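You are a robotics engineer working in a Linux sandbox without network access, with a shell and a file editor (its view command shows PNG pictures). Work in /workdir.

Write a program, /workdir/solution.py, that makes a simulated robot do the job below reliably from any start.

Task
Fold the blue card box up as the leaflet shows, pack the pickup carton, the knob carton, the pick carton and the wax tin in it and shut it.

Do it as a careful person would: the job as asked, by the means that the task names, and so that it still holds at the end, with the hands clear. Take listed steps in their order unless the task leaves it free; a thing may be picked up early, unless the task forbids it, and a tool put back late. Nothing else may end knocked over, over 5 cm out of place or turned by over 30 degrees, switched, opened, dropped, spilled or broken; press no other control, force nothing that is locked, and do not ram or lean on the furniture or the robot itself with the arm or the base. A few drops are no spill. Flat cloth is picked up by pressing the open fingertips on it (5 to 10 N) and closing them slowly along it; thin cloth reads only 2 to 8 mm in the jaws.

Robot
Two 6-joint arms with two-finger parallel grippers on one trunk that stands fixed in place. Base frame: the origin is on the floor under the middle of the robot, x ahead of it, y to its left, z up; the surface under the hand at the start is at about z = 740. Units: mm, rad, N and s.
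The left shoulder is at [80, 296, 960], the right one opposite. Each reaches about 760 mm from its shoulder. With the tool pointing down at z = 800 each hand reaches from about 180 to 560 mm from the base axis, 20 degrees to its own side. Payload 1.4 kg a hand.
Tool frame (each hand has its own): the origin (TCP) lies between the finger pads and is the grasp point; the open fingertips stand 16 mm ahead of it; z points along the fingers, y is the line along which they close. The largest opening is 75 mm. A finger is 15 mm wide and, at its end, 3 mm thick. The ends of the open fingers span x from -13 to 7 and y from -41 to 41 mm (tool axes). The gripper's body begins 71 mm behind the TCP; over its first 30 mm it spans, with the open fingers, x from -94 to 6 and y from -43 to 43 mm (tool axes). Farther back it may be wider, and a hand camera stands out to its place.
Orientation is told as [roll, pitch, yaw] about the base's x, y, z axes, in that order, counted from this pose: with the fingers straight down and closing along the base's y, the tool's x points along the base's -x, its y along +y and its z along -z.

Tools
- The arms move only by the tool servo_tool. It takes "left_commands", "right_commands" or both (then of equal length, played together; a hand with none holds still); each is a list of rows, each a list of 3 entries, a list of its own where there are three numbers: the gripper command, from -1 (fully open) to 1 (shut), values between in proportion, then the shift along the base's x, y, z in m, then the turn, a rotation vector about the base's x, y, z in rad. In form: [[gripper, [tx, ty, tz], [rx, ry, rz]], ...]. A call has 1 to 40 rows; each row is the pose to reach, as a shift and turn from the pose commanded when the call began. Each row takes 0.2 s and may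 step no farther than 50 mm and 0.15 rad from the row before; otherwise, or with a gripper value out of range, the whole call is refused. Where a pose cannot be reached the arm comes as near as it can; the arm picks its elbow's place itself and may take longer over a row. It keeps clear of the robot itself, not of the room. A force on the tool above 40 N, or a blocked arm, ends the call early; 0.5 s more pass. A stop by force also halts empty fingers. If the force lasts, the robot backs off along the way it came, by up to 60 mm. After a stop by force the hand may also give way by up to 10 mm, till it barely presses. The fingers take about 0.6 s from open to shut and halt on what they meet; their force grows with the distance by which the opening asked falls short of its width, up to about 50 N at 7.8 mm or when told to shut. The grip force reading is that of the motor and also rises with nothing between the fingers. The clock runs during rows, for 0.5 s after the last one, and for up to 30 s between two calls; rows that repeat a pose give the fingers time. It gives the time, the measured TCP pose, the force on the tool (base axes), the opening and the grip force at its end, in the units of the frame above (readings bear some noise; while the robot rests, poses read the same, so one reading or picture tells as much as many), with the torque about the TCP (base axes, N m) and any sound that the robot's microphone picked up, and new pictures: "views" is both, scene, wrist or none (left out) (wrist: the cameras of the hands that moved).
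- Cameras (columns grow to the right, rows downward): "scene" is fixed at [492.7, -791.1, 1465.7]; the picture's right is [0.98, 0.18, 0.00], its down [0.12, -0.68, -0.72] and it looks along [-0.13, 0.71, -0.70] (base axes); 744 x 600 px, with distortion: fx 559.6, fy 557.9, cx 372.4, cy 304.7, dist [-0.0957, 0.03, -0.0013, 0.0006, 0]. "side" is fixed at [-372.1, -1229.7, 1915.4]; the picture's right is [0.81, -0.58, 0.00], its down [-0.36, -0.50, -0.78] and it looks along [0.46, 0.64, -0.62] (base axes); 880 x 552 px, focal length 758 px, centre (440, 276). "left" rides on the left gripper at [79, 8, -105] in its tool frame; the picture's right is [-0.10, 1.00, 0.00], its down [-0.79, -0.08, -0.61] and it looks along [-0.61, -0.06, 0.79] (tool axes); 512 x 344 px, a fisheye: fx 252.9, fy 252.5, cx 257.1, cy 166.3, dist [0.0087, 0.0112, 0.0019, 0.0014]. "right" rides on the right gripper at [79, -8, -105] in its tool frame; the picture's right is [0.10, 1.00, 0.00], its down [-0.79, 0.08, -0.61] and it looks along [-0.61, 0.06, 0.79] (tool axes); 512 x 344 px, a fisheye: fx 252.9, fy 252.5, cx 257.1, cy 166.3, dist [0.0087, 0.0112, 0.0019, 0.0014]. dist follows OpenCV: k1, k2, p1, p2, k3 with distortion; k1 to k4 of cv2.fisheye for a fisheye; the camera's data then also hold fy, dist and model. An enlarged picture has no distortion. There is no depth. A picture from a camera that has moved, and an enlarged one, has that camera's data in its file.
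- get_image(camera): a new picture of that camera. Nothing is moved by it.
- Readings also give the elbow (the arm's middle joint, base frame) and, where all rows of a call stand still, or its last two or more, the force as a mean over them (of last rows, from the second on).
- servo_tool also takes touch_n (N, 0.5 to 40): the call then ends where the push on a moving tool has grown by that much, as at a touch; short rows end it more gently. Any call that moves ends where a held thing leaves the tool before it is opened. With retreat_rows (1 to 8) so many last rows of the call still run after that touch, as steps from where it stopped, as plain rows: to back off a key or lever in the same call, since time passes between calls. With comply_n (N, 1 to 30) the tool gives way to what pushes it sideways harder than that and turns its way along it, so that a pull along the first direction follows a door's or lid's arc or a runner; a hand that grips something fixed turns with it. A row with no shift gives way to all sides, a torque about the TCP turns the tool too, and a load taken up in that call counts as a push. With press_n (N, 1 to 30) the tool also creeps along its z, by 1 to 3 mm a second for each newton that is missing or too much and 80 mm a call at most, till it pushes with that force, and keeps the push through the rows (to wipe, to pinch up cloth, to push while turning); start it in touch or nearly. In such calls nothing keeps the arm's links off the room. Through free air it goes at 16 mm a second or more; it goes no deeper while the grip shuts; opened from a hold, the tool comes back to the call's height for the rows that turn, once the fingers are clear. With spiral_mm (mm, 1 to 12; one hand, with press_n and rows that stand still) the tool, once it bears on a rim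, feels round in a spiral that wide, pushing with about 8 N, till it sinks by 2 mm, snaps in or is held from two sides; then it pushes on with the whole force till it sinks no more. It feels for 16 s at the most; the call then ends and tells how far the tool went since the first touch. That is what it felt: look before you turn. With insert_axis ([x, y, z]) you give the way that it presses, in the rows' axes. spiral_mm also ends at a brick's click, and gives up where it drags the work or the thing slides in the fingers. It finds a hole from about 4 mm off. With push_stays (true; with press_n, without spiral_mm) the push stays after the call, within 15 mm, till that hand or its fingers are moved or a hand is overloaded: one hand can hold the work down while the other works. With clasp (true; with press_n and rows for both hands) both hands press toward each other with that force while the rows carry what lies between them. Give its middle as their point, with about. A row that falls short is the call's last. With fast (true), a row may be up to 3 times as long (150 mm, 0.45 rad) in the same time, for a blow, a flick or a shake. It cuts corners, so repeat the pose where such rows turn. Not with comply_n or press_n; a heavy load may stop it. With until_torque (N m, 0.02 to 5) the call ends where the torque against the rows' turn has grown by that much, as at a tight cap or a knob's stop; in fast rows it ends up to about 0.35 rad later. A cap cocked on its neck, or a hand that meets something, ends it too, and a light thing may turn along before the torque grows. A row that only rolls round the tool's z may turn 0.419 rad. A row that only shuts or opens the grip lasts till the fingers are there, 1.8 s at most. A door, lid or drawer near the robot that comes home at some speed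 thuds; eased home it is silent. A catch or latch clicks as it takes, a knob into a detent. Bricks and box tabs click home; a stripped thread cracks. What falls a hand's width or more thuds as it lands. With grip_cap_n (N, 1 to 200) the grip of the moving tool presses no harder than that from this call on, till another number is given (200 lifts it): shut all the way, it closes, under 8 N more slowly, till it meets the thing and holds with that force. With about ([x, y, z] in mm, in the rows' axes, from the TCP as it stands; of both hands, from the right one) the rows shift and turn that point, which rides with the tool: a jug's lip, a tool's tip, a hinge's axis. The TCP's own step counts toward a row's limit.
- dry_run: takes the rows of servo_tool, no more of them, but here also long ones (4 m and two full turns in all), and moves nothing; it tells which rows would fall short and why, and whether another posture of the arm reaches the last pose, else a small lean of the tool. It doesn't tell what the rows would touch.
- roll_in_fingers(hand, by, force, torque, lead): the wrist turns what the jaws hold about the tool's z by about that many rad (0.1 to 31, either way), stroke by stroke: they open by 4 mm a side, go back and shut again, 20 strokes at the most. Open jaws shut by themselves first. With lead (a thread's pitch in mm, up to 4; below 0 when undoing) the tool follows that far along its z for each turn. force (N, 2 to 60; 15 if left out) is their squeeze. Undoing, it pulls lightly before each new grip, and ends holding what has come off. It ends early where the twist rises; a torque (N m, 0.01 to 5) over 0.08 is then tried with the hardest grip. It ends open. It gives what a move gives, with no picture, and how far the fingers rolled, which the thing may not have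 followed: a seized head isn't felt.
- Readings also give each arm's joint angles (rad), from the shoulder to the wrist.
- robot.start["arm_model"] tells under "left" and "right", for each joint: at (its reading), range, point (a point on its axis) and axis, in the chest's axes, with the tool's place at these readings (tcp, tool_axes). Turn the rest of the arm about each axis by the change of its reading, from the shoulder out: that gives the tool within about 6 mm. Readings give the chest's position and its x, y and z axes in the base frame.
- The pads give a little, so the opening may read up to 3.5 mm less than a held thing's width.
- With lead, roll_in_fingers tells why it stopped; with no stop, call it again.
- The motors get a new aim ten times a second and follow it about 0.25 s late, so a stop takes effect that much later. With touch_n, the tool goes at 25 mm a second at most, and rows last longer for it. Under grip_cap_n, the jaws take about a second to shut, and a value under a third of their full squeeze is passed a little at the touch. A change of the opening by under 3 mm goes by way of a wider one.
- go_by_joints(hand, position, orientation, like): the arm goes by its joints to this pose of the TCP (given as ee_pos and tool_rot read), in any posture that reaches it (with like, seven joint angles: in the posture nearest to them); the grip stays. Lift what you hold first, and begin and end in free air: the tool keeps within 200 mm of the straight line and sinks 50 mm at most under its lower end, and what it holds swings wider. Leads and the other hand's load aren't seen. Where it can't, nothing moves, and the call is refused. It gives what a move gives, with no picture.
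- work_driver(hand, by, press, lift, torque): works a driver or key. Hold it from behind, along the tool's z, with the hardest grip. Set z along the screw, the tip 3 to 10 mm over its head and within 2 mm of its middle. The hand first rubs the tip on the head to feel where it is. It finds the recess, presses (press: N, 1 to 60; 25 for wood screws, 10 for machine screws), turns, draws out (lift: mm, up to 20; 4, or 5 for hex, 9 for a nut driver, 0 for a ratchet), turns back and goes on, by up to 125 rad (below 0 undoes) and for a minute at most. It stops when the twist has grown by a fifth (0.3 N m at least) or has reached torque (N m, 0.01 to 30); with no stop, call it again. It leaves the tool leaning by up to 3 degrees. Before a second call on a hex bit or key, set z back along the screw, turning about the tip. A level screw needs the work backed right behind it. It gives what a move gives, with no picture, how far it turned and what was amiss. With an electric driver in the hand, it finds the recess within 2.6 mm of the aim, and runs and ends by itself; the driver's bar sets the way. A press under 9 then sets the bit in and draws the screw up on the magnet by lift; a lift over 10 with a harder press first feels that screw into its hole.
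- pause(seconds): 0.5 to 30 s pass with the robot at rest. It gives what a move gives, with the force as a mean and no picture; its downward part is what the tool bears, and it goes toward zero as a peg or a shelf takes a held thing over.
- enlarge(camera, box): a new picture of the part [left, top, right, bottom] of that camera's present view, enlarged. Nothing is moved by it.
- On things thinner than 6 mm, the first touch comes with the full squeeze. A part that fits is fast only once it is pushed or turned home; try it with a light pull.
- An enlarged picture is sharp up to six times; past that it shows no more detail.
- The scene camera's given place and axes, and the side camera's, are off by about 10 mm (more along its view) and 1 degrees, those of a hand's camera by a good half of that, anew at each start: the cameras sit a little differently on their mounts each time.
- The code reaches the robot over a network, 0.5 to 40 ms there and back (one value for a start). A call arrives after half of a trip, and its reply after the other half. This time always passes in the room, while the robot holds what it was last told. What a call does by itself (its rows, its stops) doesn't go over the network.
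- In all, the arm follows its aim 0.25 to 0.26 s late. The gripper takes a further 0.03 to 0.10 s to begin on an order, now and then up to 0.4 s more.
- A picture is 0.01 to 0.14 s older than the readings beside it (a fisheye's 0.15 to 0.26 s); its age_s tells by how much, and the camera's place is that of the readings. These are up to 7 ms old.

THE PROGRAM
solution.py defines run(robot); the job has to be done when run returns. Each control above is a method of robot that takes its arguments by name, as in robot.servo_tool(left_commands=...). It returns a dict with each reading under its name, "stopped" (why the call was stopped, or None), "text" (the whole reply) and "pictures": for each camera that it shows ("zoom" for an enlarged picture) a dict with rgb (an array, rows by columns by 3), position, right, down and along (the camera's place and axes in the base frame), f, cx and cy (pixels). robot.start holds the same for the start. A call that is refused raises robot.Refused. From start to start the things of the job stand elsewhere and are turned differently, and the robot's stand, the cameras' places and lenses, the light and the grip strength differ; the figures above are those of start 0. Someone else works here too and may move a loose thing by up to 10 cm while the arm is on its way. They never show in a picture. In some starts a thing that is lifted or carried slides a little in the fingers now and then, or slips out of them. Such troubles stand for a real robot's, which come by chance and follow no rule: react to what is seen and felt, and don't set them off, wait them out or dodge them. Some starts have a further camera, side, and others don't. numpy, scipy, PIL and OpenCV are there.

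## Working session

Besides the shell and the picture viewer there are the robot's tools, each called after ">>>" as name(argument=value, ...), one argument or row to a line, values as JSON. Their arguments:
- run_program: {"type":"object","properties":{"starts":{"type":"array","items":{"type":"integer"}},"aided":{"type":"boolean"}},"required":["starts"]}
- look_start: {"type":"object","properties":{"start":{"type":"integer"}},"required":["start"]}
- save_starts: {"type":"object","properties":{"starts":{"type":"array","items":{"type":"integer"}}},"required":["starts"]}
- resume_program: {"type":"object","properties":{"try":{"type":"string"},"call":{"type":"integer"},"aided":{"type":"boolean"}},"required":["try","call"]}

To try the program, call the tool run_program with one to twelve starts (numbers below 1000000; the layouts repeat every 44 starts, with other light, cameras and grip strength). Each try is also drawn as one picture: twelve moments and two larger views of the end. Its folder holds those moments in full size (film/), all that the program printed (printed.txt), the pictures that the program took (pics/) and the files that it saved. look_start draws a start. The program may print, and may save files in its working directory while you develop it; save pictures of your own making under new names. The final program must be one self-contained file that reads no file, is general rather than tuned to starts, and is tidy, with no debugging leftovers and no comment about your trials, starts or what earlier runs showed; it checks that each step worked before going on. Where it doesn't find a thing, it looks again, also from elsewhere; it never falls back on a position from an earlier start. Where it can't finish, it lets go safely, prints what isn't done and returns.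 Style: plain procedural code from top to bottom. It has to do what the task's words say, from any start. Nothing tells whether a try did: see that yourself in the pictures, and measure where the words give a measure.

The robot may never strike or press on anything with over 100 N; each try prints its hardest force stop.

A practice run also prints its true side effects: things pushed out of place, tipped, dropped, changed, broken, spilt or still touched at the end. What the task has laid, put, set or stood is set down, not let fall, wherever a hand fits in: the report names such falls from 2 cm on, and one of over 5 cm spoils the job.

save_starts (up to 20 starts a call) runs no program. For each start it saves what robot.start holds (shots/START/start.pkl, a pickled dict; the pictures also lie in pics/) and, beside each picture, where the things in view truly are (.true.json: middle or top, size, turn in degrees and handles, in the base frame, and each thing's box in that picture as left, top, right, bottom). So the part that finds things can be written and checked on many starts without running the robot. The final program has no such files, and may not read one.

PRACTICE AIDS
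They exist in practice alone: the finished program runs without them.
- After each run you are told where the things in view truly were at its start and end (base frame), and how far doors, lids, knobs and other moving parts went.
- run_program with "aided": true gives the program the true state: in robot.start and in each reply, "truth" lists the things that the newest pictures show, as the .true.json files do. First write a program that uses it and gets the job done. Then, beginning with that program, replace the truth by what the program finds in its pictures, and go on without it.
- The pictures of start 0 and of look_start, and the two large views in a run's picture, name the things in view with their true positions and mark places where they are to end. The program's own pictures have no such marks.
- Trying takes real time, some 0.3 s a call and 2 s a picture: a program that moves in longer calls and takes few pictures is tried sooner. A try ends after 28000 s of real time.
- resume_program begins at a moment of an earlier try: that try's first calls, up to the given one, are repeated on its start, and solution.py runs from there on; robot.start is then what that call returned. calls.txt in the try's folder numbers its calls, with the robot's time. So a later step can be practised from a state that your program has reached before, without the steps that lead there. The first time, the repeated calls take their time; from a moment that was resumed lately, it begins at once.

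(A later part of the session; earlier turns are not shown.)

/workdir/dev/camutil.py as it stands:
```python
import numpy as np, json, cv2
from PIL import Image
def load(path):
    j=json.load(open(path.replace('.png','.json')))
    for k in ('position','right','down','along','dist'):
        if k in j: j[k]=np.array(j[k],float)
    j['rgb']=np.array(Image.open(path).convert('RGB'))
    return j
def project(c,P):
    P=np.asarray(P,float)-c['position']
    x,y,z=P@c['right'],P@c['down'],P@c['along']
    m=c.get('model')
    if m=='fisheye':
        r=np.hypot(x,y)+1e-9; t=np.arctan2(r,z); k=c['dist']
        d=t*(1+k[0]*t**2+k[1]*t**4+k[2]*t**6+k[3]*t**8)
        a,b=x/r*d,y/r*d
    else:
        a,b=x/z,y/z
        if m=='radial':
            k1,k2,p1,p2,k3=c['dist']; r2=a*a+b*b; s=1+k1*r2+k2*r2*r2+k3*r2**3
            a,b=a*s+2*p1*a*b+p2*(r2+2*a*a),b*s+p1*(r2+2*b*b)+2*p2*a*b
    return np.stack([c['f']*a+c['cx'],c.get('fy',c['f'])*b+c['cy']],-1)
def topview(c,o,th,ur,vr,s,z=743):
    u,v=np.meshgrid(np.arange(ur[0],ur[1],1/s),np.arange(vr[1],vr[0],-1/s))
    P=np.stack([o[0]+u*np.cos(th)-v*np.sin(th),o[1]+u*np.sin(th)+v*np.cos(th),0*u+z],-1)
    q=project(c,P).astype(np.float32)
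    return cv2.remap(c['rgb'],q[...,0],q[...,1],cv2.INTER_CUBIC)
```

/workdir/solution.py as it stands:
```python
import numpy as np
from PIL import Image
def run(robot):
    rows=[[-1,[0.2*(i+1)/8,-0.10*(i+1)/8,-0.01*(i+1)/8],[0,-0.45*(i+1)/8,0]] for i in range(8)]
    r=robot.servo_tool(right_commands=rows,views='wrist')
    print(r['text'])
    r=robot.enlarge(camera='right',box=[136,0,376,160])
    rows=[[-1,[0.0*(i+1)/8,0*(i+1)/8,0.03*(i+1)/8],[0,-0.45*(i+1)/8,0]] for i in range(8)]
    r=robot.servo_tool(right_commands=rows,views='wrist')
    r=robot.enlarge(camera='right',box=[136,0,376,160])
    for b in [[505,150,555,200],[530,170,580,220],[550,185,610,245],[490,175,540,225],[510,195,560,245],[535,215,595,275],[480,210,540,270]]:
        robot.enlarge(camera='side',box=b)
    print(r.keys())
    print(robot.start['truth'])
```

View /tmp/m.png

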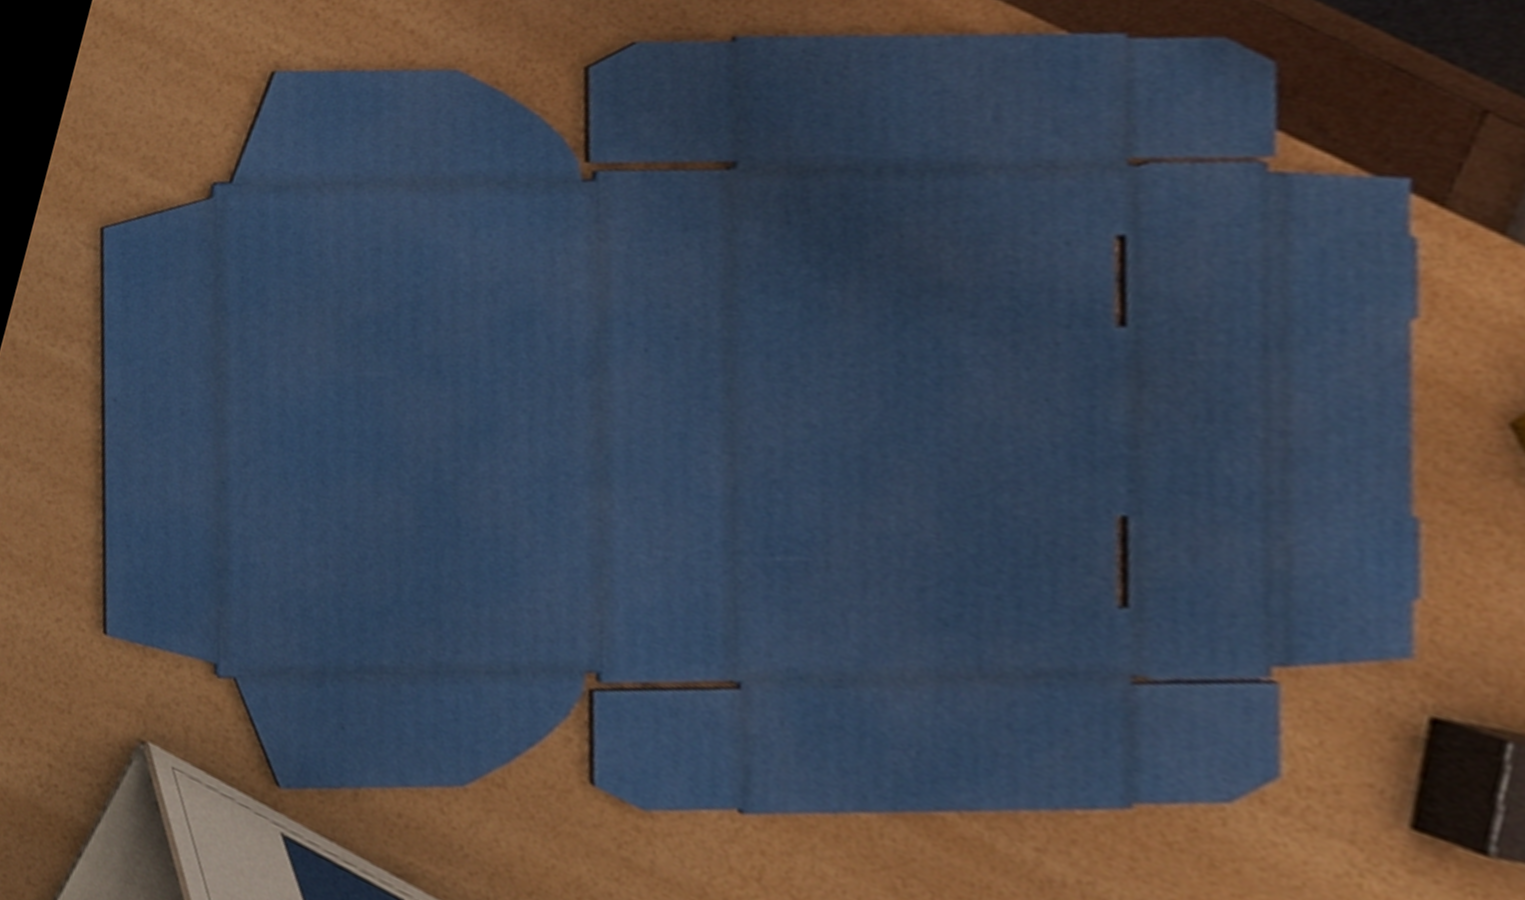

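```bash
cd /workdir; cat > dev/lib0.py <<'E'
import numpy as np, cv2, pickle
from scipy.spatial.transform import Rotation as Rot
R0=np.diag([-1.,1,-1])
S={'cmd':{}, 'log':[]}
def rotv(v): return Rot.from_rotvec(v).as_matrix()
def rv(R): return Rot.from_matrix(R).as_rotvec()
def rpy(r,p,y): return Rot.from_euler('xyz',[r,p,y]).as_matrix()@R0
def meas(h,r=None):
    r=r or S['r']
    return np.array(r[h+'_ee_pos'],float), rpy(*r[h+'_tool_rot'])
def init(robot):
    S['robot']=robot; S['r']=robot.start; S['grip']={}
    for h in ('left','right'):
        S['cmd'][h]=meas(h); S['grip'][h]=-1 if robot.start[h+'_finger_gap']>70 else 1-2*robot.start[h+'_finger_gap']/75
def G(gap): return float(np.clip(1-2*gap/75,-1,1))
def interp(a,b,t):
    return a[0]+(b[0]-a[0])*t, rotv(rv(b[1]@a[1].T)*t)@a[1]
def play(seq,**kw):
    """seq: hand -> list of (p,R,g) rows, absolute commanded"""
    n=max(len(v) for v in seq.values())
    seq={h:v+[v[-1]]*(n-len(v)) for h,v in seq.items()}
    for i in range(0,n,40):
        a={}
        for h,v in seq.items():
            p0,Q0=S['cmd'][h]
            a[h+'_commands']=[[float(g),((p-p0)/1000).tolist(),rv(R@Q0.T).tolist()] for p,R,g in v[i:i+40]]
        k=dict(kw)
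        if i+40<n: k.pop('views',None)
        r=S['robot'].servo_tool(**a,**k); S['r']=r
        for h,v in seq.items():
            p,R,g=v[i:i+40][-1]; S['cmd'][h]=(p,R); S['grip'][h]=g
        if r['stopped']:
            print('STOP',r['stopped'])
            for h in seq: S['cmd'][h]=meas(h)
            break
    return r
def rows(h,wps,step=30,astep=0.12,start=None):
    cur=start or S['cmd'][h]; g=S['grip'][h]; out=[]
    for w in wps:
        p=np.array(w[0],float); R=w[1] if len(w)>1 and w[1] is not None else cur[1]
        if len(w)>2 and w[2] is not None: g=w[2]
        st=w[3] if len(w)>3 else step
        n=max(1,int(np.ceil(max(np.linalg.norm(p-cur[0])/st,np.linalg.norm(rv(R@cur[1].T))/astep))))
        out+=[(*interp(cur,(p,R),(i+1)/n),g) for i in range(n)]
        cur=(p,R)
    return out
def go(h,*wps,step=30,**kw):
    return play({h:rows(h,wps,step)},**kw)
def show(h,tag=''):
    r=S['r']; p,R=meas(h); c=S['cmd'][h]
    print(tag,h,'t',r['time'],'p',p,'err',np.round(p-c[0],1),'rerr',np.round(np.degrees(rv(R@c[1].T)),1),'F',r[h+'_wrist_force'],'gap',r[h+'_finger_gap'])
def project(c,P):
    P=np.asarray(P,float)-c['position']
    x,y,z=P@c['right'],P@c['down'],P@c['along']
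    m=c.get('model')
    if m=='fisheye':
        r=np.hypot(x,y)+1e-9; t=np.arctan2(r,z); k=c['dist']
        d=t*(1+k[0]*t**2+k[1]*t**4+k[2]*t**6+k[3]*t**8)
        a,b=x/r*d,y/r*d
    else:
        a,b=x/z,y/z
        if m=='radial':
            k1,k2,p1,p2,k3=c['dist']; r2=a*a+b*b; s=1+k1*r2+k2*r2*r2+k3*r2**3
            a,b=a*s+2*p1*a*b+p2*(r2+2*a*a),b*s+p1*(r2+2*b*b)+2*p2*a*b
    return np.stack([c['f']*a+c['cx'],c.get('fy',c['f'])*b+c['cy']],-1)
def zoom(P,half,cam='scene'):
    c=S['cams'][cam]; q=project(c,P); s=half*c['f']/np.linalg.norm(np.array(P)-c['position'])
    H,W=c['rgb'].shape[:2]
    return S['robot'].enlarge(camera=cam,box=[int(max(0,q[0]-s*W/H)),int(max(0,q[1]-s)),int(min(W,q[0]+s*W/H)),int(min(H,q[1]+s))])
def keep(r):
    S['log'].append({k:v for k,v in r.items()}); pickle.dump(S['log'],open('log.pkl','wb'))
def angles(r=None,tag=''):
    r=r or S['r']; o=[]
    for t in r.get('truth',[]):
        n=t['name']
        if n=='blue card box': o.append(f"box {t['centre']} {t['yaw']} tilt {t['tilt']}")
        elif 'now' in t and 'blue' in n and abs(t['now'])>0.6: o.append(f"{n[14:]} {t['now']:.0f}")
    print(tag,'|',', '.join(o))
E
cat > dev/e1.py <<'E'
def run(robot):
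    init(robot); S['cams']=robot.start['pictures']
    h='right'
    for yaw in (0.18,0.18+1.57):
        for g in (-1,1):
            go(h,([380,-260,860],rpy(-0.77*np.cos(yaw-0.18)*0,0,yaw),g),([380,-260,860],),([380,-260,860],)); show(h)
            angles(); print(len(S['r'].get('truth',[])))
            zoom([380,-260,910],110)
    # hand level to the scene camera
    A=rotv(np.array([0.9841,0.1777,0])*-0.77)
    for yaw in (0.18,0.18+1.57):
        go(h,([380,-260,860],A@rpy(0,0,yaw),0),([380,-260,860],)); show(h)
        keep(zoom([380,-260,860]-40*(A@R0)[:,2],100))
    for p,o in [([380,-260,900],(0,0,0)),([380,-160,900],(0,0,0)),([280,-160,900],(0,0,0)),([480,-160,900],(0,0,0)),([400,-120,900],(0,0,0.8)),([400,-120,900],(0,0,1.5)),([400,-120,900],(0,0,-0.8)),([400,-120,900],(0,0.4,0)),([350,-120,900],(0,-0.4,0)),([350,-120,900],(0.5,0,0)),([350,-120,900],(-0.5,0,0)),([350,-120,820],(0,0,0)),([380,-260,900],(0,0,0))]:
        r=go(h,(p,rpy(*o),-1),(p,),(p,),views='wrist'); show(h); keep(r)
    go(h,([300,-350,950],))
    h='left'
    for p,o in [([380,60,900],(0,0,0)),([380,-60,900],(0,0,0)),([280,-60,900],(0,0,0)),([380,-20,900],(0,0,-0.8)),([380,-20,900],(0,0,-1.5)),([380,-20,900],(0,0,0.8)),([330,-20,900],(0,0.4,0)),([350,-20,900],(0,-0.4,0)),([350,-120,900],(-0.5,0,0)),([350,20,900],(0.4,0,0)),([350,-20,820],(0,0,0)),([380,60,900],(0,0,0))]:
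        r=go(h,(p,rpy(*o),-1),(p,),(p,),views='wrist'); show(h); keep(r)
E
cat dev/lib0.py dev/e1.py > solution.py
```

```text
(no output)
```

>>> run_program(
  starts=[0],
  aided=true,
)

```text
start 0: the program ran to its end; ended at 79 s after 38 calls; force stops 0; side effects: none; picture: runs/004_start0/film.png
truly, at the start (base frame, mm): blue card box middle [354.0, -99.0, 741.0], turned -155.0 degrees; pickup carton middle [388.0, 181.0, 753.0], turned -76.0 degrees; blue card box inside top [355.0, -100.0, 743.0], turned -155.0 degrees; knob carton middle [244.0, 146.0, 752.0], turned -35.0 degrees; pick carton middle [293.0, 256.0, 749.0], turned 123.0 degrees; wax tin middle [518.0, 220.0, 749.0], turned 92.0 degrees; blue card box right front ear middle [192.0, -56.0, 741.0], turned to -0.0 degrees (shut 90.0, open 0.0); blue card box right side middle [238.0, -153.0, 741.0], turned to -0.0 degrees (shut 90.0, open 0.0); blue card box front wall middle [308.0, -1.0, 741.0], turned to -0.0 degrees (shut 90.0, open 0.0); blue card box wall top middle [295.0, 26.0, 741.0], turned to 0.0 degrees (shut 90.0, open 0.0); new roller middle [338.0, 360.0, 758.0], turned -70.0 degrees; blue card box inner wall middle [283.0, 53.0, 741.0], turned to 0.0 degrees (shut 90.0, open 0.0); blue card box right back ear middle [284.0, -250.0, 741.0], turned to 0.0 degrees (shut 90.0, open 0.0); blue card box back wall middle [400.0, -196.0, 741.0], turned to -0.0 degrees (shut 90.0, open 0.0); crank middle [353.0, 485.0, 805.0], turned -90.0 degrees; blue card box left front ear middle [424.0, 53.0, 741.0], turned to -0.0 degrees (shut 90.0, open 0.0)
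truly, at the end (base frame, mm): blue card box middle [354.0, -99.0, 741.0], turned -155.0 degrees; pickup carton middle [388.0, 181.0, 753.0], turned -76.0 degrees; blue card box inside top [355.0, -100.0, 743.0], turned -155.0 degrees; knob carton middle [244.0, 146.0, 752.0], turned -35.0 degrees; pick carton middle [293.0, 256.0, 749.0], turned 123.0 degrees; wax tin middle [518.0, 220.0, 749.0], turned 92.0 degrees; blue card box left front ear middle [424.0, 53.0, 741.0], turned to -0.0 degrees (shut 90.0, open 0.0); blue card box wall top middle [295.0, 26.0, 741.0], turned to 0.0 degrees (shut 90.0, open 0.0); blue card box inner wall middle [283.0, 53.0, 741.0], turned to 0.0 degrees (shut 90.0, open 0.0); blue card box front wall middle [308.0, -1.0, 741.0], turned to -0.0 degrees (shut 90.0, open 0.0); blue card box right lid wing middle [339.0, -343.0, 741.0], turned to 0.0 degrees (shut 90.0, open 0.0); blue card box left side middle [470.0, -44.0, 741.0], turned to -0.0 degrees (shut 90.0, open 0.0); blue card box right back ear middle [284.0, -250.0, 741.0], turned to 0.0 degrees (shut 90.0, open 0.0); blue card box lid middle [444.0, -290.0, 741.0], turned to -0.0 degrees (shut 90.0, open 0.0); blue card box back wall middle [400.0, -196.0, 741.0], turned to -0.0 degrees (shut 90.0, open 0.0); blue card box lid flap middle [486.0, -379.0, 741.0], turned to -0.0 degrees (shut 90.0, open 0.0)
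truly, parts that move: blue card box right front ear turns from 90 (shut) to 0 (open) degrees: -0 at the start, -0 to -0 on the way, -0 at the end; blue card box right side turns from 90 (shut) to 0 (open) degrees: -0 at the start, -0 to -0 on the way, -0 at the end; blue card box front wall turns from 90 (shut) to 0 (open) degrees: -0 at the start, -0 to -0 on the way, -0 at the end; blue card box wall top turns from 90 (shut) to 0 (open) degrees: 0 at the start, 0 to 0 on the way, 0 at the end; blue card box inner wall turns from 90 (shut) to 0 (open) degrees: 0 at the start, 0 to 0 on the way, 0 at the end; blue card box right back ear turns from 90 (shut) to 0 (open) degrees: 0 at the start, 0 to 0 on the way, 0 at the end; blue card box back wall turns from 90 (shut) to 0 (open) degrees: -0 at the start, -0 to -0 on the way, -0 at the end; blue card box left front ear turns from 90 (shut) to 0 (open) degrees: -0 at the start, -0 to -0 on the way, -0 at the end
err [ 0.8 -1.9  0.2] rerr [-0.3  0.5  0. ] F [4.4, 1.5, 0.3] gap 75.0
 right t 27.0 p [ 479.8 -158.3  904.5] err [-0.2  1.7  4.5] rerr [-0.  -0.7 -0.2] F [-10.0, -1.5, -2.6] gap 75.0
 right t 29.4 p [ 400.7 -121.2  896.5] err [ 0.7 -1.2 -3.5] rerr [-0.3  0.5 -0.7] F [5.5, 2.8, 0.5] gap 75.0
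 right t 31.5 p [ 399.1 -122.2  895.9] err [-0.9 -2.2 -4.1] rerr [-0.6  1.  -0.6] F [4.8, 2.5, 0.4] gap 75.0
 right t 36.5 p [ 399.6 -119.5  897.3] err [-0.4  0.5 -2.7] rerr [-0.4  0.9  0.6] F [5.7, 2.1, 1.0] gap 75.0
 right t 38.2 p [ 399.1 -121.   901.2] err [-0.9 -1.   1.2] rerr [ -2.9  -7.6 -14.3] F [-7.9, -2.5, -2.1] gap 75.0
 right t 40.6 p [ 349.4 -121.1  897. ] err [-0.6 -1.1 -3. ] rerr [  7.9  -5.9 -11.5] F [4.6, 2.0, 1.3] gap 75.0
 right t 42.7 p [ 348.1 -120.9  899.1] err [-1.9 -0.9 -0.9] rerr [  2.6   0.1 -15.6] F [-5.1, 0.2, -1.0] gap 75.0
 right t 45.5 p [ 348.9 -120.8  900.8] err [-1.1 -0.8  0.8] rerr [  3.5 -12.7  -8.9] F [-4.8, -5.3, -0.7] gap 75.0
 right t 47.4 p [ 348.6 -120.9  818.4] err [-1.4 -0.9 -1.6] rerr [  2.4  -6.4 -13.9] F [2.7, 2.4, -0.3] gap 75.0
 right t 49.5 p [ 377.3 -260.2  893.2] err [-2.7 -0.2 -6.8] rerr [  2.4  -5.9 -14. ] F [-0.6, 0.9, -2.9] gap 75.0
 left t 53.6 p [377.4  62.1 901.7] err [-2.6  2.1  1.7] rerr [-0.3  0.6 -0.2] F [-5.3, 4.9, -1.4] gap 75.0
 left t 55.2 p [379.3 -43.2 901.2] err [-0.7 16.8  1.2] rerr [-0.6 -0.2 -0. ] F [7.9, -7.1, 1.8] gap 75.0
 left t 56.9 p [280.3 -41.5 894.8] err [ 0.3 18.5 -5.2] rerr [ 0.3  0.6 -0. ] F [4.4, -6.0, 1.2] gap 75.0
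 left t 59.3 p [379.1  -2.6 901. ] err [-0.9 17.4  1. ] rerr [-0.7 -0.4  0.5] F [-7.3, 6.0, -3.2] gap 75.0
 left t 61.4 p [ 3.800e+02 -5.000e-01  8.936e+02] err [ 0.  19.5 -6.4] rerr [0.5 0.7 0.6] F [6.7, -6.3, 1.0] gap 75.0
 left t 66.3 p [378.   -2.8 894. ] err [-2.  17.2 -6. ] rerr [ 0.4  0.5 -0.3] F [5.3, -4.9, 1.1] gap 75.0
 left t 68.3 p [3.422e+02 4.000e-01 9.012e+02] err [12.2 20.4  1.2] rerr [ 1.5 -6.7 11.7] F [-5.8, 4.5, -0.5] gap 75.0
 left t 70.6 p [360.7  -1.  893.5] err [10.7 19.  -6.5] rerr [-6.4 -5.1  9.3] F [4.1, -4.7, -0.9] gap 75.0
 left t 72.8 p [357.1 -98.8 898.2] err [ 7.1 21.2 -1.8] rerr [-2.4 -0.1 12.3] F [-4.1, 3.4, -0.1] gap 75.0
 left t 75.3 p [359.3  40.7 898.6] err [ 9.3 20.7 -1.4] rerr [-3.3 -9.6  8. ] F [-5.2, 6.1, -1.6] gap 75.0
 left t 77.1 p [360.6   0.9 812.5] err [10.6 20.9 -7.5] rerr [-2.  -5.5 11.4] F [3.7, -4.5, -0.5] gap 75.0
 left t 78.8 p [387.6  80.4 888.1] err [  7.6  20.4 -11.9] rerr [-1.8 -5.1 11.5] F [-1.3, 0.4, -3.3] gap 75.0
```

```bash
cd /workdir; d=$(ls -d runs/* | tail -1); ls $d; cat $d/printed.txt | cut -c1-200; ls $d/pics | grep png | tr '\n' ' '
```

```text
calls.txt
film
film.png
log.pkl
pics
printed.txt
solution.py
 right t 2.8 p [ 377.7 -260.9  862.8] err [-2.3 -0.9  2.8] rerr [-0.1 -0.3 -0.2] F [-2.1, 0.8, 0.9] gap 75.0
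 | box [354.0, -99.0, 741.0] -155.0 tilt 0
16
 right t 4.4 p [ 376.8 -260.7  860.8] err [-3.2 -0.7  0.8] rerr [-0.1  0.1 -0.2] F [-3.1, -0.3, 0.6] gap 0.0
 | box [354.0, -99.0, 741.0] -155.0 tilt 0
16
 right t 8.1 p [ 379.8 -260.5  858.8] err [-0.2 -0.5 -1.2] rerr [-0.3  0.8 -0.8] F [3.9, 2.0, -0.9] gap 75.0
 | box [354.0, -99.0, 741.0] -155.0 tilt 0
16
 right t 9.7 p [ 379.3 -260.5  858.4] err [-0.7 -0.5 -1.6] rerr [-0.2  0.4 -0.7] F [4.0, 1.1, 0.4] gap 0.0
 | box [354.0, -99.0, 741.0] -155.0 tilt 0
16
 right t 13.5 p [ 379.5 -260.1  859.4] err [-0.5 -0.1 -0.6] rerr [ 0.7 -0.1  0.1] F [-6.4, -4.0, 0.9] gap 37.9
 right t 17.1 p [ 380.6 -262.   859.3] err [ 0.6 -2.  -0.7] rerr [-0.7  0.2 -0.5] F [2.7, 1.8, -2.3] gap 37.9
 right t 21.2 p [ 380.1 -260.7  897.6] err [ 0.1 -0.7 -2.4] rerr [-0.5  0.6  0.4] F [4.9, 1.1, -0.1] gap 75.0
 right t 23.0 p [ 379.4 -160.6  901.3] err [-0.6 -0.6  1.3] rerr [ 0.  -0.5  0.1] F [-4.8, -2.4, -1.6] gap 75.0
 right t 24.7 p [ 280.8 -161.9  900.2] err [ 0.8 -1.9  0.2] rerr [-0.3  0.5  0. ] F [4.4, 1.5, 0.3] gap 75.0
 right t 27.0 p [ 479.8 -158.3  904.5] err [-0.2  1.7  4.5] rerr [-0.  -0.7 -0.2] F [-10.0, -1.5, -2.6] gap 75.0
 right t 29.4 p [ 400.7 -121.2  896.5] err [ 0.7 -1.2 -3.5] rerr [-0.3  0.5 -0.7] F [5.5, 2.8, 0.5] gap 75.0
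 right t 31.5 p [ 399.1 -122.2  895.9] err [-0.9 -2.2 -4.1] rerr [-0.6  1.  -0.6] F [4.8, 2.5, 0.4] gap 75.0
 right t 36.5 p [ 399.6 -119.5  897.3] err [-0.4  0.5 -2.7] rerr [-0.4  0.9  0.6] F [5.7, 2.1, 1.0] gap 75.0
 right t 38.2 p [ 399.1 -121.   901.2] err [-0.9 -1.   1.2] rerr [ -2.9  -7.6 -14.3] F [-7.9, -2.5, -2.1] gap 75.0
 right t 40.6 p [ 349.4 -121.1  897. ] err [-0.6 -1.1 -3. ] rerr [  7.9  -5.9 -11.5] F [4.6, 2.0, 1.3] gap 75.0
 right t 42.7 p [ 348.1 -120.9  899.1] err [-1.9 -0.9 -0.9] rerr [  2.6   0.1 -15.6] F [-5.1, 0.2, -1.0] gap 75.0
 right t 45.5 p [ 348.9 -120.8  900.8] err [-1.1 -0.8  0.8] rerr [  3.5 -12.7  -8.9] F [-4.8, -5.3, -0.7] gap 75.0
 right t 47.4 p [ 348.6 -120.9  818.4] err [-1.4 -0.9 -1.6] rerr [  2.4  -6.4 -13.9] F [2.7, 2.4, -0.3] gap 75.0
 right t 49.5 p [ 377.3 -260.2  893.2] err [-2.7 -0.2 -6.8] rerr [  2.4  -5.9 -14. ] F [-0.6, 0.9, -2.9] gap 75.0
 left t 53.6 p [377.4  62.1 901.7] err [-2.6  2.1  1.7] rerr [-0.3  0.6 -0.2] F [-5.3, 4.9, -1.4] gap 75.0
 left t 55.2 p [379.3 -43.2 901.2] err [-0.7 16.8  1.2] rerr [-0.6 -0.2 -0. ] F [7.9, -7.1, 1.8] gap 75.0
 left t 56.9 p [280.3 -41.5 894.8] err [ 0.3 18.5 -5.2] rerr [ 0.3  0.6 -0. ] F [4.4, -6.0, 1.2] gap 75.0
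 left t 59.3 p [379.1  -2.6 901. ] err [-0.9 17.4  1. ] rerr [-0.7 -0.4  0.5] F [-7.3, 6.0, -3.2] gap 75.0
 left t 61.4 p [ 3.800e+02 -5.000e-01  8.936e+02] err [ 0.  19.5 -6.4] rerr [0.5 0.7 0.6] F [6.7, -6.3, 1.0] gap 75.0
 left t 66.3 p [378.   -2.8 894. ] err [-2.  17.2 -6. ] rerr [ 0.4  0.5 -0.3] F [5.3, -4.9, 1.1] gap 75.0
 left t 68.3 p [3.422e+02 4.000e-01 9.012e+02] err [12.2 20.4  1.2] rerr [ 1.5 -6.7 11.7] F [-5.8, 4.5, -0.5] gap 75.0
 left t 70.6 p [360.7  -1.  893.5] err [10.7 19.  -6.5] rerr [-6.4 -5.1  9.3] F [4.1, -4.7, -0.9] gap 75.0
 left t 72.8 p [357.1 -98.8 898.2] err [ 7.1 21.2 -1.8] rerr [-2.4 -0.1 12.3] F [-4.1, 3.4, -0.1] gap 75.0
 left t 75.3 p [359.3  40.7 898.6] err [ 9.3 20.7 -1.4] rerr [-3.3 -9.6  8. ] F [-5.2, 6.1, -1.6] gap 75.0
 left t 77.1 p [360.6   0.9 812.5] err [10.6 20.9 -7.5] rerr [-2.  -5.5 11.4] F [3.7, -4.5, -0.5] gap 75.0
 left t 78.8 p [387.6  80.4 888.1] err [  7.6  20.4 -11.9] rerr [-1.8 -5.1 11.5] F [-1.3, 0.4, -3.3] gap 75.0
000_left.png 000_right.png 000_scene.png 000_side.png 002_zoom.png 004_zoom.png 007_zoom.png 009_zoom.png 012_zoom.png 014_zoom.png 015_right.png 017_right.png 018_right.png 019_right.png 021_right.png 022_right.png 023_right.png 025_right.png 026_right.png 027_right.png 029_right.png 030_right.png 031_right.png 034_left.png 035_left.png 037_left.png 038_left.png 039_left.png 041_left.png 042_left.png 044_left.png 045_left.png 046_left.png 048_left.png 049_left.png 
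```

```bash
cd /workdir; cat > dev/mont.py <<'E'
import sys,glob,os
from PIL import Image, ImageDraw, ImageEnhance
import numpy as np
def mont(files,cols=3,w=520,out='/tmp/m.png',gamma=1.0,rot=True):
    ims=[]
    for f in files:
        im=Image.open(f).convert('RGB')
        if rot and ('_left' in f or '_right' in f): im=im.rotate(180)
        im=im.resize((w,int(im.size[1]*w/im.size[0])),Image.LANCZOS)
        if gamma!=1: im=Image.fromarray((255*(np.array(im)/255.)**gamma).astype(np.uint8))
        ImageDraw.Draw(im).text((3,3),os.path.basename(f)[:-4],fill=(255,255,0))
        ims.append(im)
    h=max(i.size[1] for i in ims); n=(len(ims)+cols-1)//cols
    W=Image.new('RGB',(w*min(cols,len(ims)),h*n))
    for i,im in enumerate(ims): W.paste(im,(i%cols*w,i//cols*h))
    W.save(out)
if __name__=='__main__':
    # mont.py run pattern cols width gamma [from to step]
    a=sys.argv
    d=sorted(glob.glob('/workdir/runs/*'))[-1] if a[1]=='last' else sorted(glob.glob('/workdir/runs/'+a[1]+'*'))[-1]
    fs=sorted(f for p in a[2].split(',') for f in glob.glob(d+'/'+('' if '/' in p else 'pics/')+p+'.png'))
    fs=[f for f in fs if not os.path.basename(f).startswith('000_') or '000' in a[2]]
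    if len(a)>6: fs=fs[slice(*[int(x) if x else None for x in a[6].split(':')])]
    print(d,len(fs))
    mont(fs,int(a[3]),int(a[4]),gamma=float(a[5]) if len(a)>5 else 0.75)
E
python3 dev/mont.py last '*zoom' 3 600 0.55
```

```text
/workdir/runs/004_start0 6
```

View /tmp/m.png

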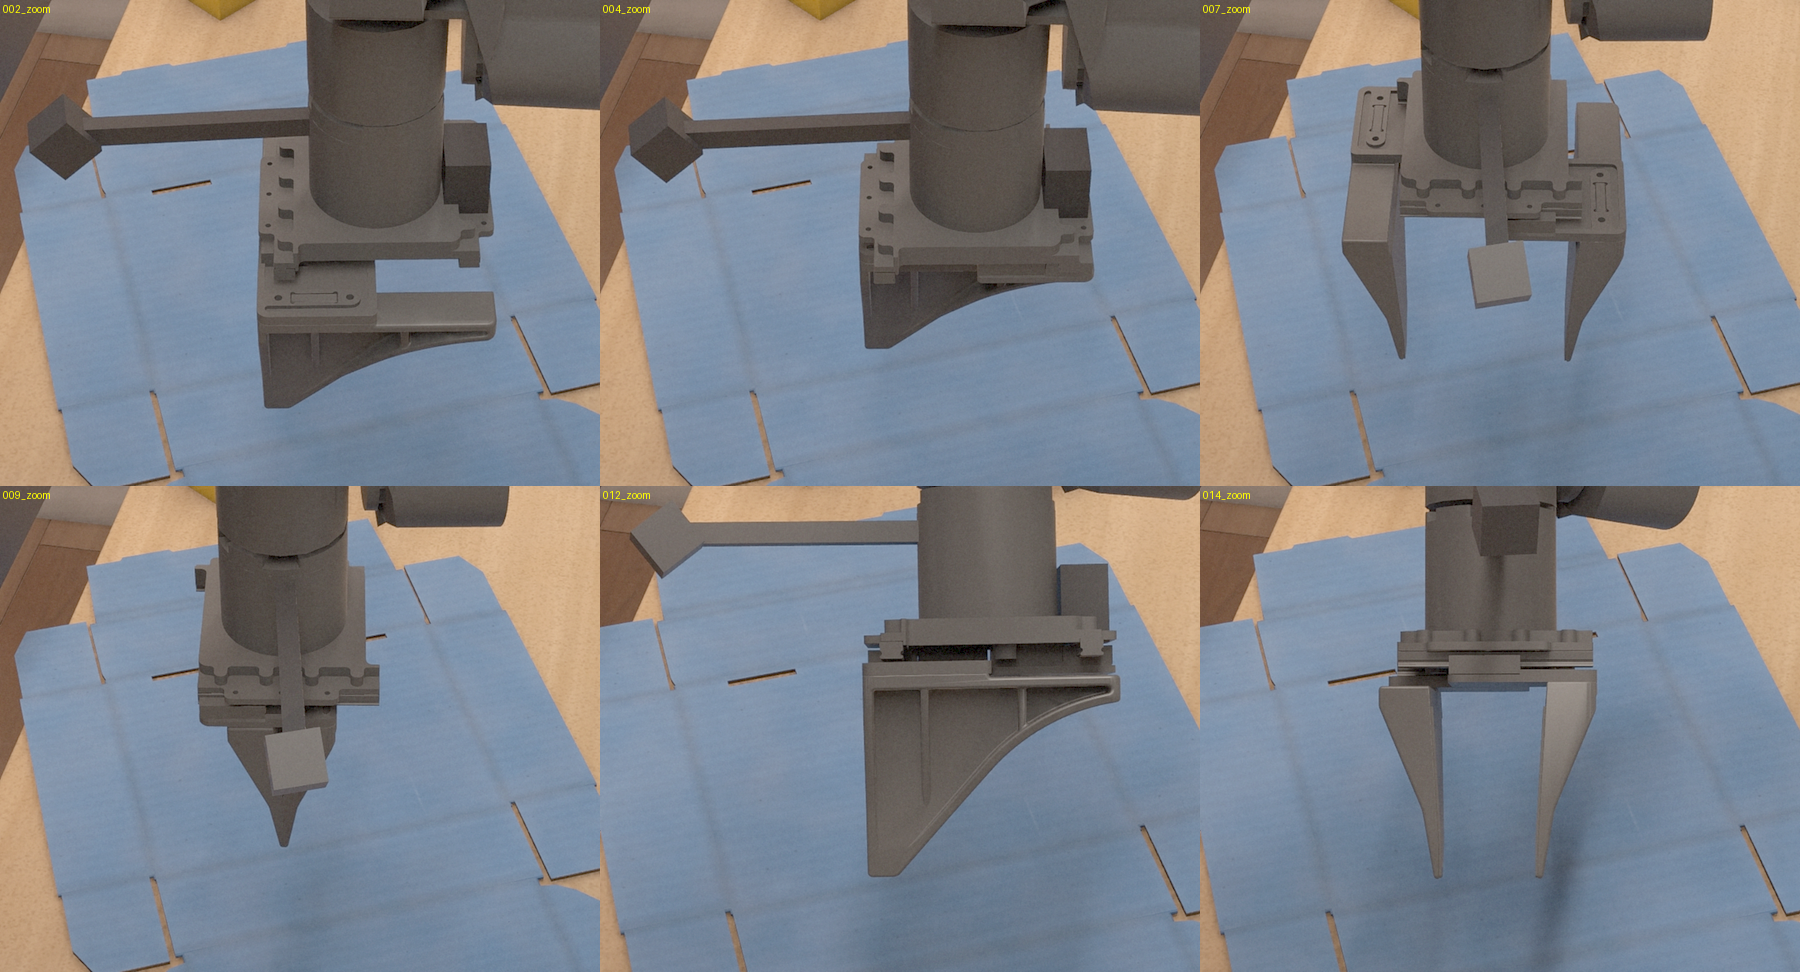

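```bash
cd /workdir; cat > dev/flatfit.py <<'E'
import sys; sys.path.insert(0,'/workdir/dev')
from camutil import *
from scipy.spatial.transform import Rotation as Rot
from scipy.optimize import least_squares
from scipy.ndimage import map_coordinates, gaussian_filter
HALF=np.array([(0,192),(39,192),(40,195),(71,195),(72,192),(96.5,192),(98.5,141.1),(98.5,134.5),(101.5,134.5),(101.5,78.2),(103.5,78.2),(103.5,137.5),(143,137.5),(153.5,118),(153.5,78.2),(155,78.2),(155,-78.2),(153.5,-78.2),(153.5,-118),(143,-137.5),(104.5,-137.5),(104.5,-78.2),(101.5,-78.2),(101.5,-134.5),(97.1,-134.5),(97.1,-139.5),(105,-142),(117,-151),(131,-166),(143,-187),(143,-262),(97.1,-280),(97.1,-287.5),(92,-287.5),(81,-332),(0,-332)],float)
def outline(H): return np.vstack([H,(H*[-1,1])[::-1][1:-1]])
def blueness(rgb):
    a=rgb.astype(np.float32)
    return (a[...,2]-a[...,0])/(a.sum(-1)+30)
def moved(c,x):
    d=dict(c); R=Rot.from_rotvec(x[3:6]).as_matrix()
    d['position']=c['position']+x[:3]
    for k in('right','down','along'): d[k]=R@c[k]
    return d
def samples(O,step=5):
    P=[];N=[];I=[]
    for i,(a,b) in enumerate(zip(O,np.roll(O,-1,0))):
        L=np.linalg.norm(b-a)
        if L<7: continue
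        t=(b-a)/L
        for s in np.linspace(3,L-3,max(2,int(L/step))): P.append(a+t*s);N.append([-t[1],t[0]]);I.append(i)
    return np.array(P),np.array(N),np.array(I)
def W(P,pose,z=743):
    c,s=np.cos(pose[2]),np.sin(pose[2])
    return np.stack([pose[0]+c*P[:,0]-s*P[:,1],pose[1]+s*P[:,0]+c*P[:,1],0*P[:,0]+z],-1)
def fit(c,pose,H=HALF,ranges=(30,30,16,10,6,4,3,3)):
    B=gaussian_filter(blueness(c['rgb']),0.6); bl=np.median(B[B>0.05]); 
    bright=c['rgb'].astype(np.float32)
    P,N,I=samples(outline(H)); 
    slit=(abs(abs(P[:,0])-102.5)<2.6)&(abs(N[:,0])>.9)&(abs(P[:,1])<139)
    P,N,I=P[~slit],N[~slit],I[~slit]
    X=W(P,pose); X2=W(P+N,pose); x=np.zeros(6); h,w=B.shape
    E=gaussian_filter(bright[...,2]-0.8*bright[...,0],0.6)
    for rg in ranges:
        d=moved(c,x); q=project(d,X); T=project(d,W(P+np.c_[N[:,1],-N[:,0]],pose))-q; n=np.c_[-T[:,1],T[:,0]]; n*=np.sign(((project(d,X2)-q)*n).sum(1))[:,None]; n/=np.linalg.norm(n,axis=1)[:,None]
        s=np.arange(-rg-3,rg+3.01,0.25); pts=q[:,None]+n[:,None]*s[None,:,None]
        pr=map_coordinates(E,[pts[...,1],pts[...,0]],order=1,cval=np.nan); pb=map_coordinates(B,[pts[...,1],pts[...,0]],order=1,cval=np.nan)
        g=pr[:,8:-16]-pr[:,16:-8]; g=np.where((pb[:,:-24]>0.5*bl)&(pb[:,24:]<-0.12),g,0); g=np.nan_to_num(g)
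        k=g.argmax(1); ok=(g.max(1)>8)&(k>0)&(k<g.shape[1]-1)&((X-d['position'])@d['along']>20)
        e=q+n*s[12:-12][k][:,None]
        f=lambda x:np.r_[((project(moved(c,x),X[ok])-e[ok])*n[ok]).sum(1),x[:3]/30,x[3:]/0.15]
        r=least_squares(f,x,loss='cauchy',f_scale=max(0.5,rg/6),x_scale=[1,1,1,.003,.003,.003]); x=r.x
    res=f(x)[:-6]
    sc=((project(moved(c,x),X2)-project(moved(c,x),X))*n).sum(1)[ok]
    return x,moved(c,x),res,I[ok],sc
def draw(c,pose,H=HALF,k=2):
    im=cv2.resize(c['rgb'],None,fx=k,fy=k,interpolation=cv2.INTER_CUBIC)
    P,_,_=samples(outline(H),3); q=(project(c,W(P,pose))+.5)*k-.5
    for a in q: cv2.circle(im,(int(round(a[0])),int(round(a[1]))),1,(255,255,0),-1)
    return im
E
cat > /tmp/b.py <<'E'
import sys,pickle; sys.path.insert(0,'dev')
from flatfit import *
np.set_printoptions(precision=1,suppress=True,linewidth=150)
pose=(354,-98.7,np.radians(25.2))
c=load('runs/002_start0/pics/003_zoom.png')
x,d,res,I,sc=fit(c,pose); print(x[:3],np.degrees(x[3:]),np.std(res))
O=outline(HALF); n=len(HALF)
for i in range(n-1):
    j=len(O)-1-i
    if (I==i).any() or (I==j).any(): print(O[i],O[i+1],np.round(-np.median((res/sc)[I==i]),1) if (I==i).any() else None,np.round(-np.median((res/sc)[I==j]),1) if (I==j).any() else None)
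L=pickle.load(open('runs/004_start0/log.pkl','rb'))
ims=[];out=[]
for r in L[2:]:
    h=list(r['pictures'])[0]; c=r['pictures'][h]
    x,d,res,I,sc=fit(c,pose)
    p=np.array(r[h+'_ee_pos']); R=Rot.from_rotvec(x[3:]).as_matrix()
    dp=d['position']+R@(p-c['position'])-p
    print(h,p,np.array(r[h+'_tool_rot']),'cam',x[:3],np.degrees(x[3:]),'tcp',dp,len(res),round(np.median(abs(res)),2))
    ims.append(draw(d,pose,k=1)); out.append((h,r[h+'_joint angles'],p,r[h+'_tool_rot'],r[h+'_wrist_force'],r[h+'_ft_torque'],{k:v for k,v in c.items() if k!='rgb'},x))
pickle.dump(out,open('/tmp/cal0.pkl','wb'))
Image.fromarray(np.vstack([np.hstack(ims[i:i+3]) for i in (0,5,13)])).save('/tmp/m.png')
print([t for r in L for t in r['truth'] if 'flap' in t['name']][:1])
E
python3 /tmp/b.py
```

```text
[ 3.6  7.3 -5.7] [ 0.3  0.1 -0.3] 0.580592204416543
[  0. 192.] [ 39. 192.] -0.0 -0.4
[ 40. 195.] [ 71. 195.] -0.2 -0.6
[ 72. 192.] [ 96.5 192. ] 0.3 0.0
[ 96.5 192. ] [ 98.5 141.1] -0.1 -0.0
[103.5 137.5] [143.  137.5] 0.7 0.8
[143.  137.5] [153.5 118. ] -0.2 -0.2
[153.5 118. ] [153.5  78.2] -0.5 -0.2
[155.   78.2] [155.  -78.2] 0.0 0.0
[153.5 -78.2] [ 153.5 -118. ] -0.2 0.0
[ 153.5 -118. ] [ 143.  -137.5] -0.1 0.1
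[ 143.  -137.5] [ 104.5 -137.5] 0.0 -0.1
[  97.1 -139.5] [ 105. -142.] 0.1 0.2
[ 105. -142.] [ 117. -151.] 1.3 1.4
[ 117. -151.] [ 131. -166.] 0.5 0.9
[ 131. -166.] [ 143. -187.] -0.9 -0.6
[ 143. -187.] [ 143. -262.] 0.0 -0.2
[ 143. -262.] [  97.1 -280. ] 1.0 0.9
[  97.1 -280. ] [  97.1 -287.5] 1.4 1.7
[  92.  -287.5] [  81. -332.] 0.6 0.7
[  81. -332.] [   0. -332.] -0.0 -0.2
right [ 380.1 -260.7  897.6] [-0.  0.  0.] cam [-7.8 -2.  -0.1] [-0.8 -0.4  0.5] tcp [-7.1 -2.9  0.3] 194 0.28
right [ 379.4 -160.6  901.3] [ 0. -0.  0.] cam [-5.6 -1.8 -1.1] [-1.2 -0.6  0.1] tcp [-4.5 -4.  -0.4] 211 0.25
right [ 280.8 -161.9  900.2] [-0.  0.  0.] cam [-6.9 -4.6 -2.5] [-1.  -0.9  0.2] tcp [-5.2 -6.3 -1.3] 256 0.26
right [ 479.8 -158.3  904.5] [ 0. -0. -0.] cam [-5.2  1.2 -0.7] [-1.4 -0.2  0.3] tcp [-4.9 -0.9 -0.6] 172 0.25
right [ 400.7 -121.2  896.5] [0.  0.  0.8] cam [-1.2 -6.8  0.2] [-1.  -0.4  0.3] tcp [-0.7 -8.4 -0.5] 177 0.24
right [ 399.1 -122.2  895.9] [0.  0.  1.5] cam [ 2.7 -3.5  3.1] [-1.5 -0.4  0.2] tcp [ 3.1 -6.2  1.1] 159 0.25
right [ 399.6 -119.5  897.3] [-0.   0.  -0.8] cam [-8.8  3.2 -1.3] [-1.3 -0.3  0.7] tcp [-7.6  1.7  0.2] 191 0.25
right [ 399.1 -121.   901.2] [-0.   0.3 -0.3] cam [-5.4  2.1 -1.4] [-1.4 -0.8  0.4] tcp [-3.6 -0.4 -0.5] 199 0.26
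right [ 349.4 -121.1  897. ] [ 0.2 -0.5 -0.3] cam [-5.3 -2.6 -5.2] [-1.3 -0.4 -0.1] tcp [-4.9 -4.  -4.1] 215 0.27
right [ 348.1 -120.9  899.1] [ 0.5  0.  -0.3] cam [-8.8 -2.  -4.5] [-0.9 -0.7 -0.1] tcp [-7.8 -3.5 -4.1] 154 0.24
right [ 348.9 -120.8  900.8] [-0.4 -0.2 -0.2] cam [-7.6 -3.1  0.3] [-0.7 -0.9  0.7] tcp [-5.7 -2.9  2.4] 184 0.24
right [ 348.6 -120.9  818.4] [ 0.1 -0.1 -0.2] cam [-7.7 -3.2 -3.8] [-1.2 -0.8  0.3] tcp [-6.4 -4.7 -2.3] 203 0.28
right [ 377.3 -260.2  893.2] [ 0.1 -0.1 -0.2] cam [-8.7 -0.9 -0.7] [-0.8 -0.2  0.4] tcp [-8.3 -1.6 -0.2] 184 0.25
left [377.4  62.1 901.7] [-0.  0. -0.] cam [ 8.6 -4.   1.3] [-1.1  1.  -1. ] tcp [ 6.6 -7.3  0.1] 197 0.25
left [379.3 -43.2 901.2] [-0. -0.  0.] cam [ 6.4 -4.6  2. ] [-0.6  1.  -1.5] tcp [ 4.3 -7.8  0.7] 189 0.26
left [280.3 -41.5 894.8] [0. 0. 0.] cam [ 6.  -6.3 -1.6] [-0.2  0.8 -1. ] tcp [ 4.4 -8.1 -2.6] 202 0.23
left [379.1  -2.6 901. ] [-0.  -0.  -0.8] cam [-0.  -5.8 -1.4] [-1.   1.  -1.2] tcp [-3.2 -8.6 -1.2] 206 0.25
left [380.   -0.5 893.6] [-0.   0.  -1.5] cam [-3.3 -5.4 -3.2] [-0.6  1.2 -1.1] tcp [-7.  -6.3 -2.3] 153 0.23
left [378.   -2.8 894. ] [0.  0.  0.8] cam [10.3  1.1 -0.5] [-0.8  1.1 -1.2] tcp [ 9.4 -1.5 -2.3] 138 0.25
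left [342.2   0.4 901.2] [0.  0.3 0.2] cam [ 9.3 -5.  -1.5] [-1.2  0.2 -0.7] tcp [ 8.9 -8.1 -1.7] 213 0.25
left [360.7  -1.  893.5] [-0.1 -0.5  0.2] cam [ 8.  -2.3  1.9] [ 0.3  1.2 -1.3] tcp [ 6.9 -4.8 -0.7] 155 0.24
left [357.1 -98.8 898.2] [-0.5  0.   0.2] cam [5.1 0.  4.1] [-0.  -0.  -1.6] tcp [ 3.9 -2.5  4.1] 164 0.24
left [359.3  40.7 898.6] [ 0.3 -0.2  0.1] cam [ 9.7 -5.8 -1.7] [-0.7  1.4 -0.3] tcp [ 7.7 -7.4 -4.5] 120 0.23
left [360.6   0.9 812.5] [-0.  -0.1  0.2] cam [ 7.7 -1.8 -1.5] [-0.6  0.7 -1.4] tcp [ 6.7 -4.9 -2.6] 121 0.24
left [387.6  80.4 888.1] [-0.  -0.1  0.2] cam [ 9.2 -3.9  1.9] [-0.8  1.2 -1.2] tcp [ 7.2 -7.1 -0. ] 141 0.24
[{'name': 'blue card box lid flap', 'centre': [486.0, -379.0, 741.0], 'handles': [[493.0, -392.0, 741.0]], 'moves': 'turns', 'axis': [-0.9, -0.43, 0.0], 'pivot': [477.0, -359.0, 741.0], 'now': -0.0, 'shut_open': [90.0, 0.0]}]
```

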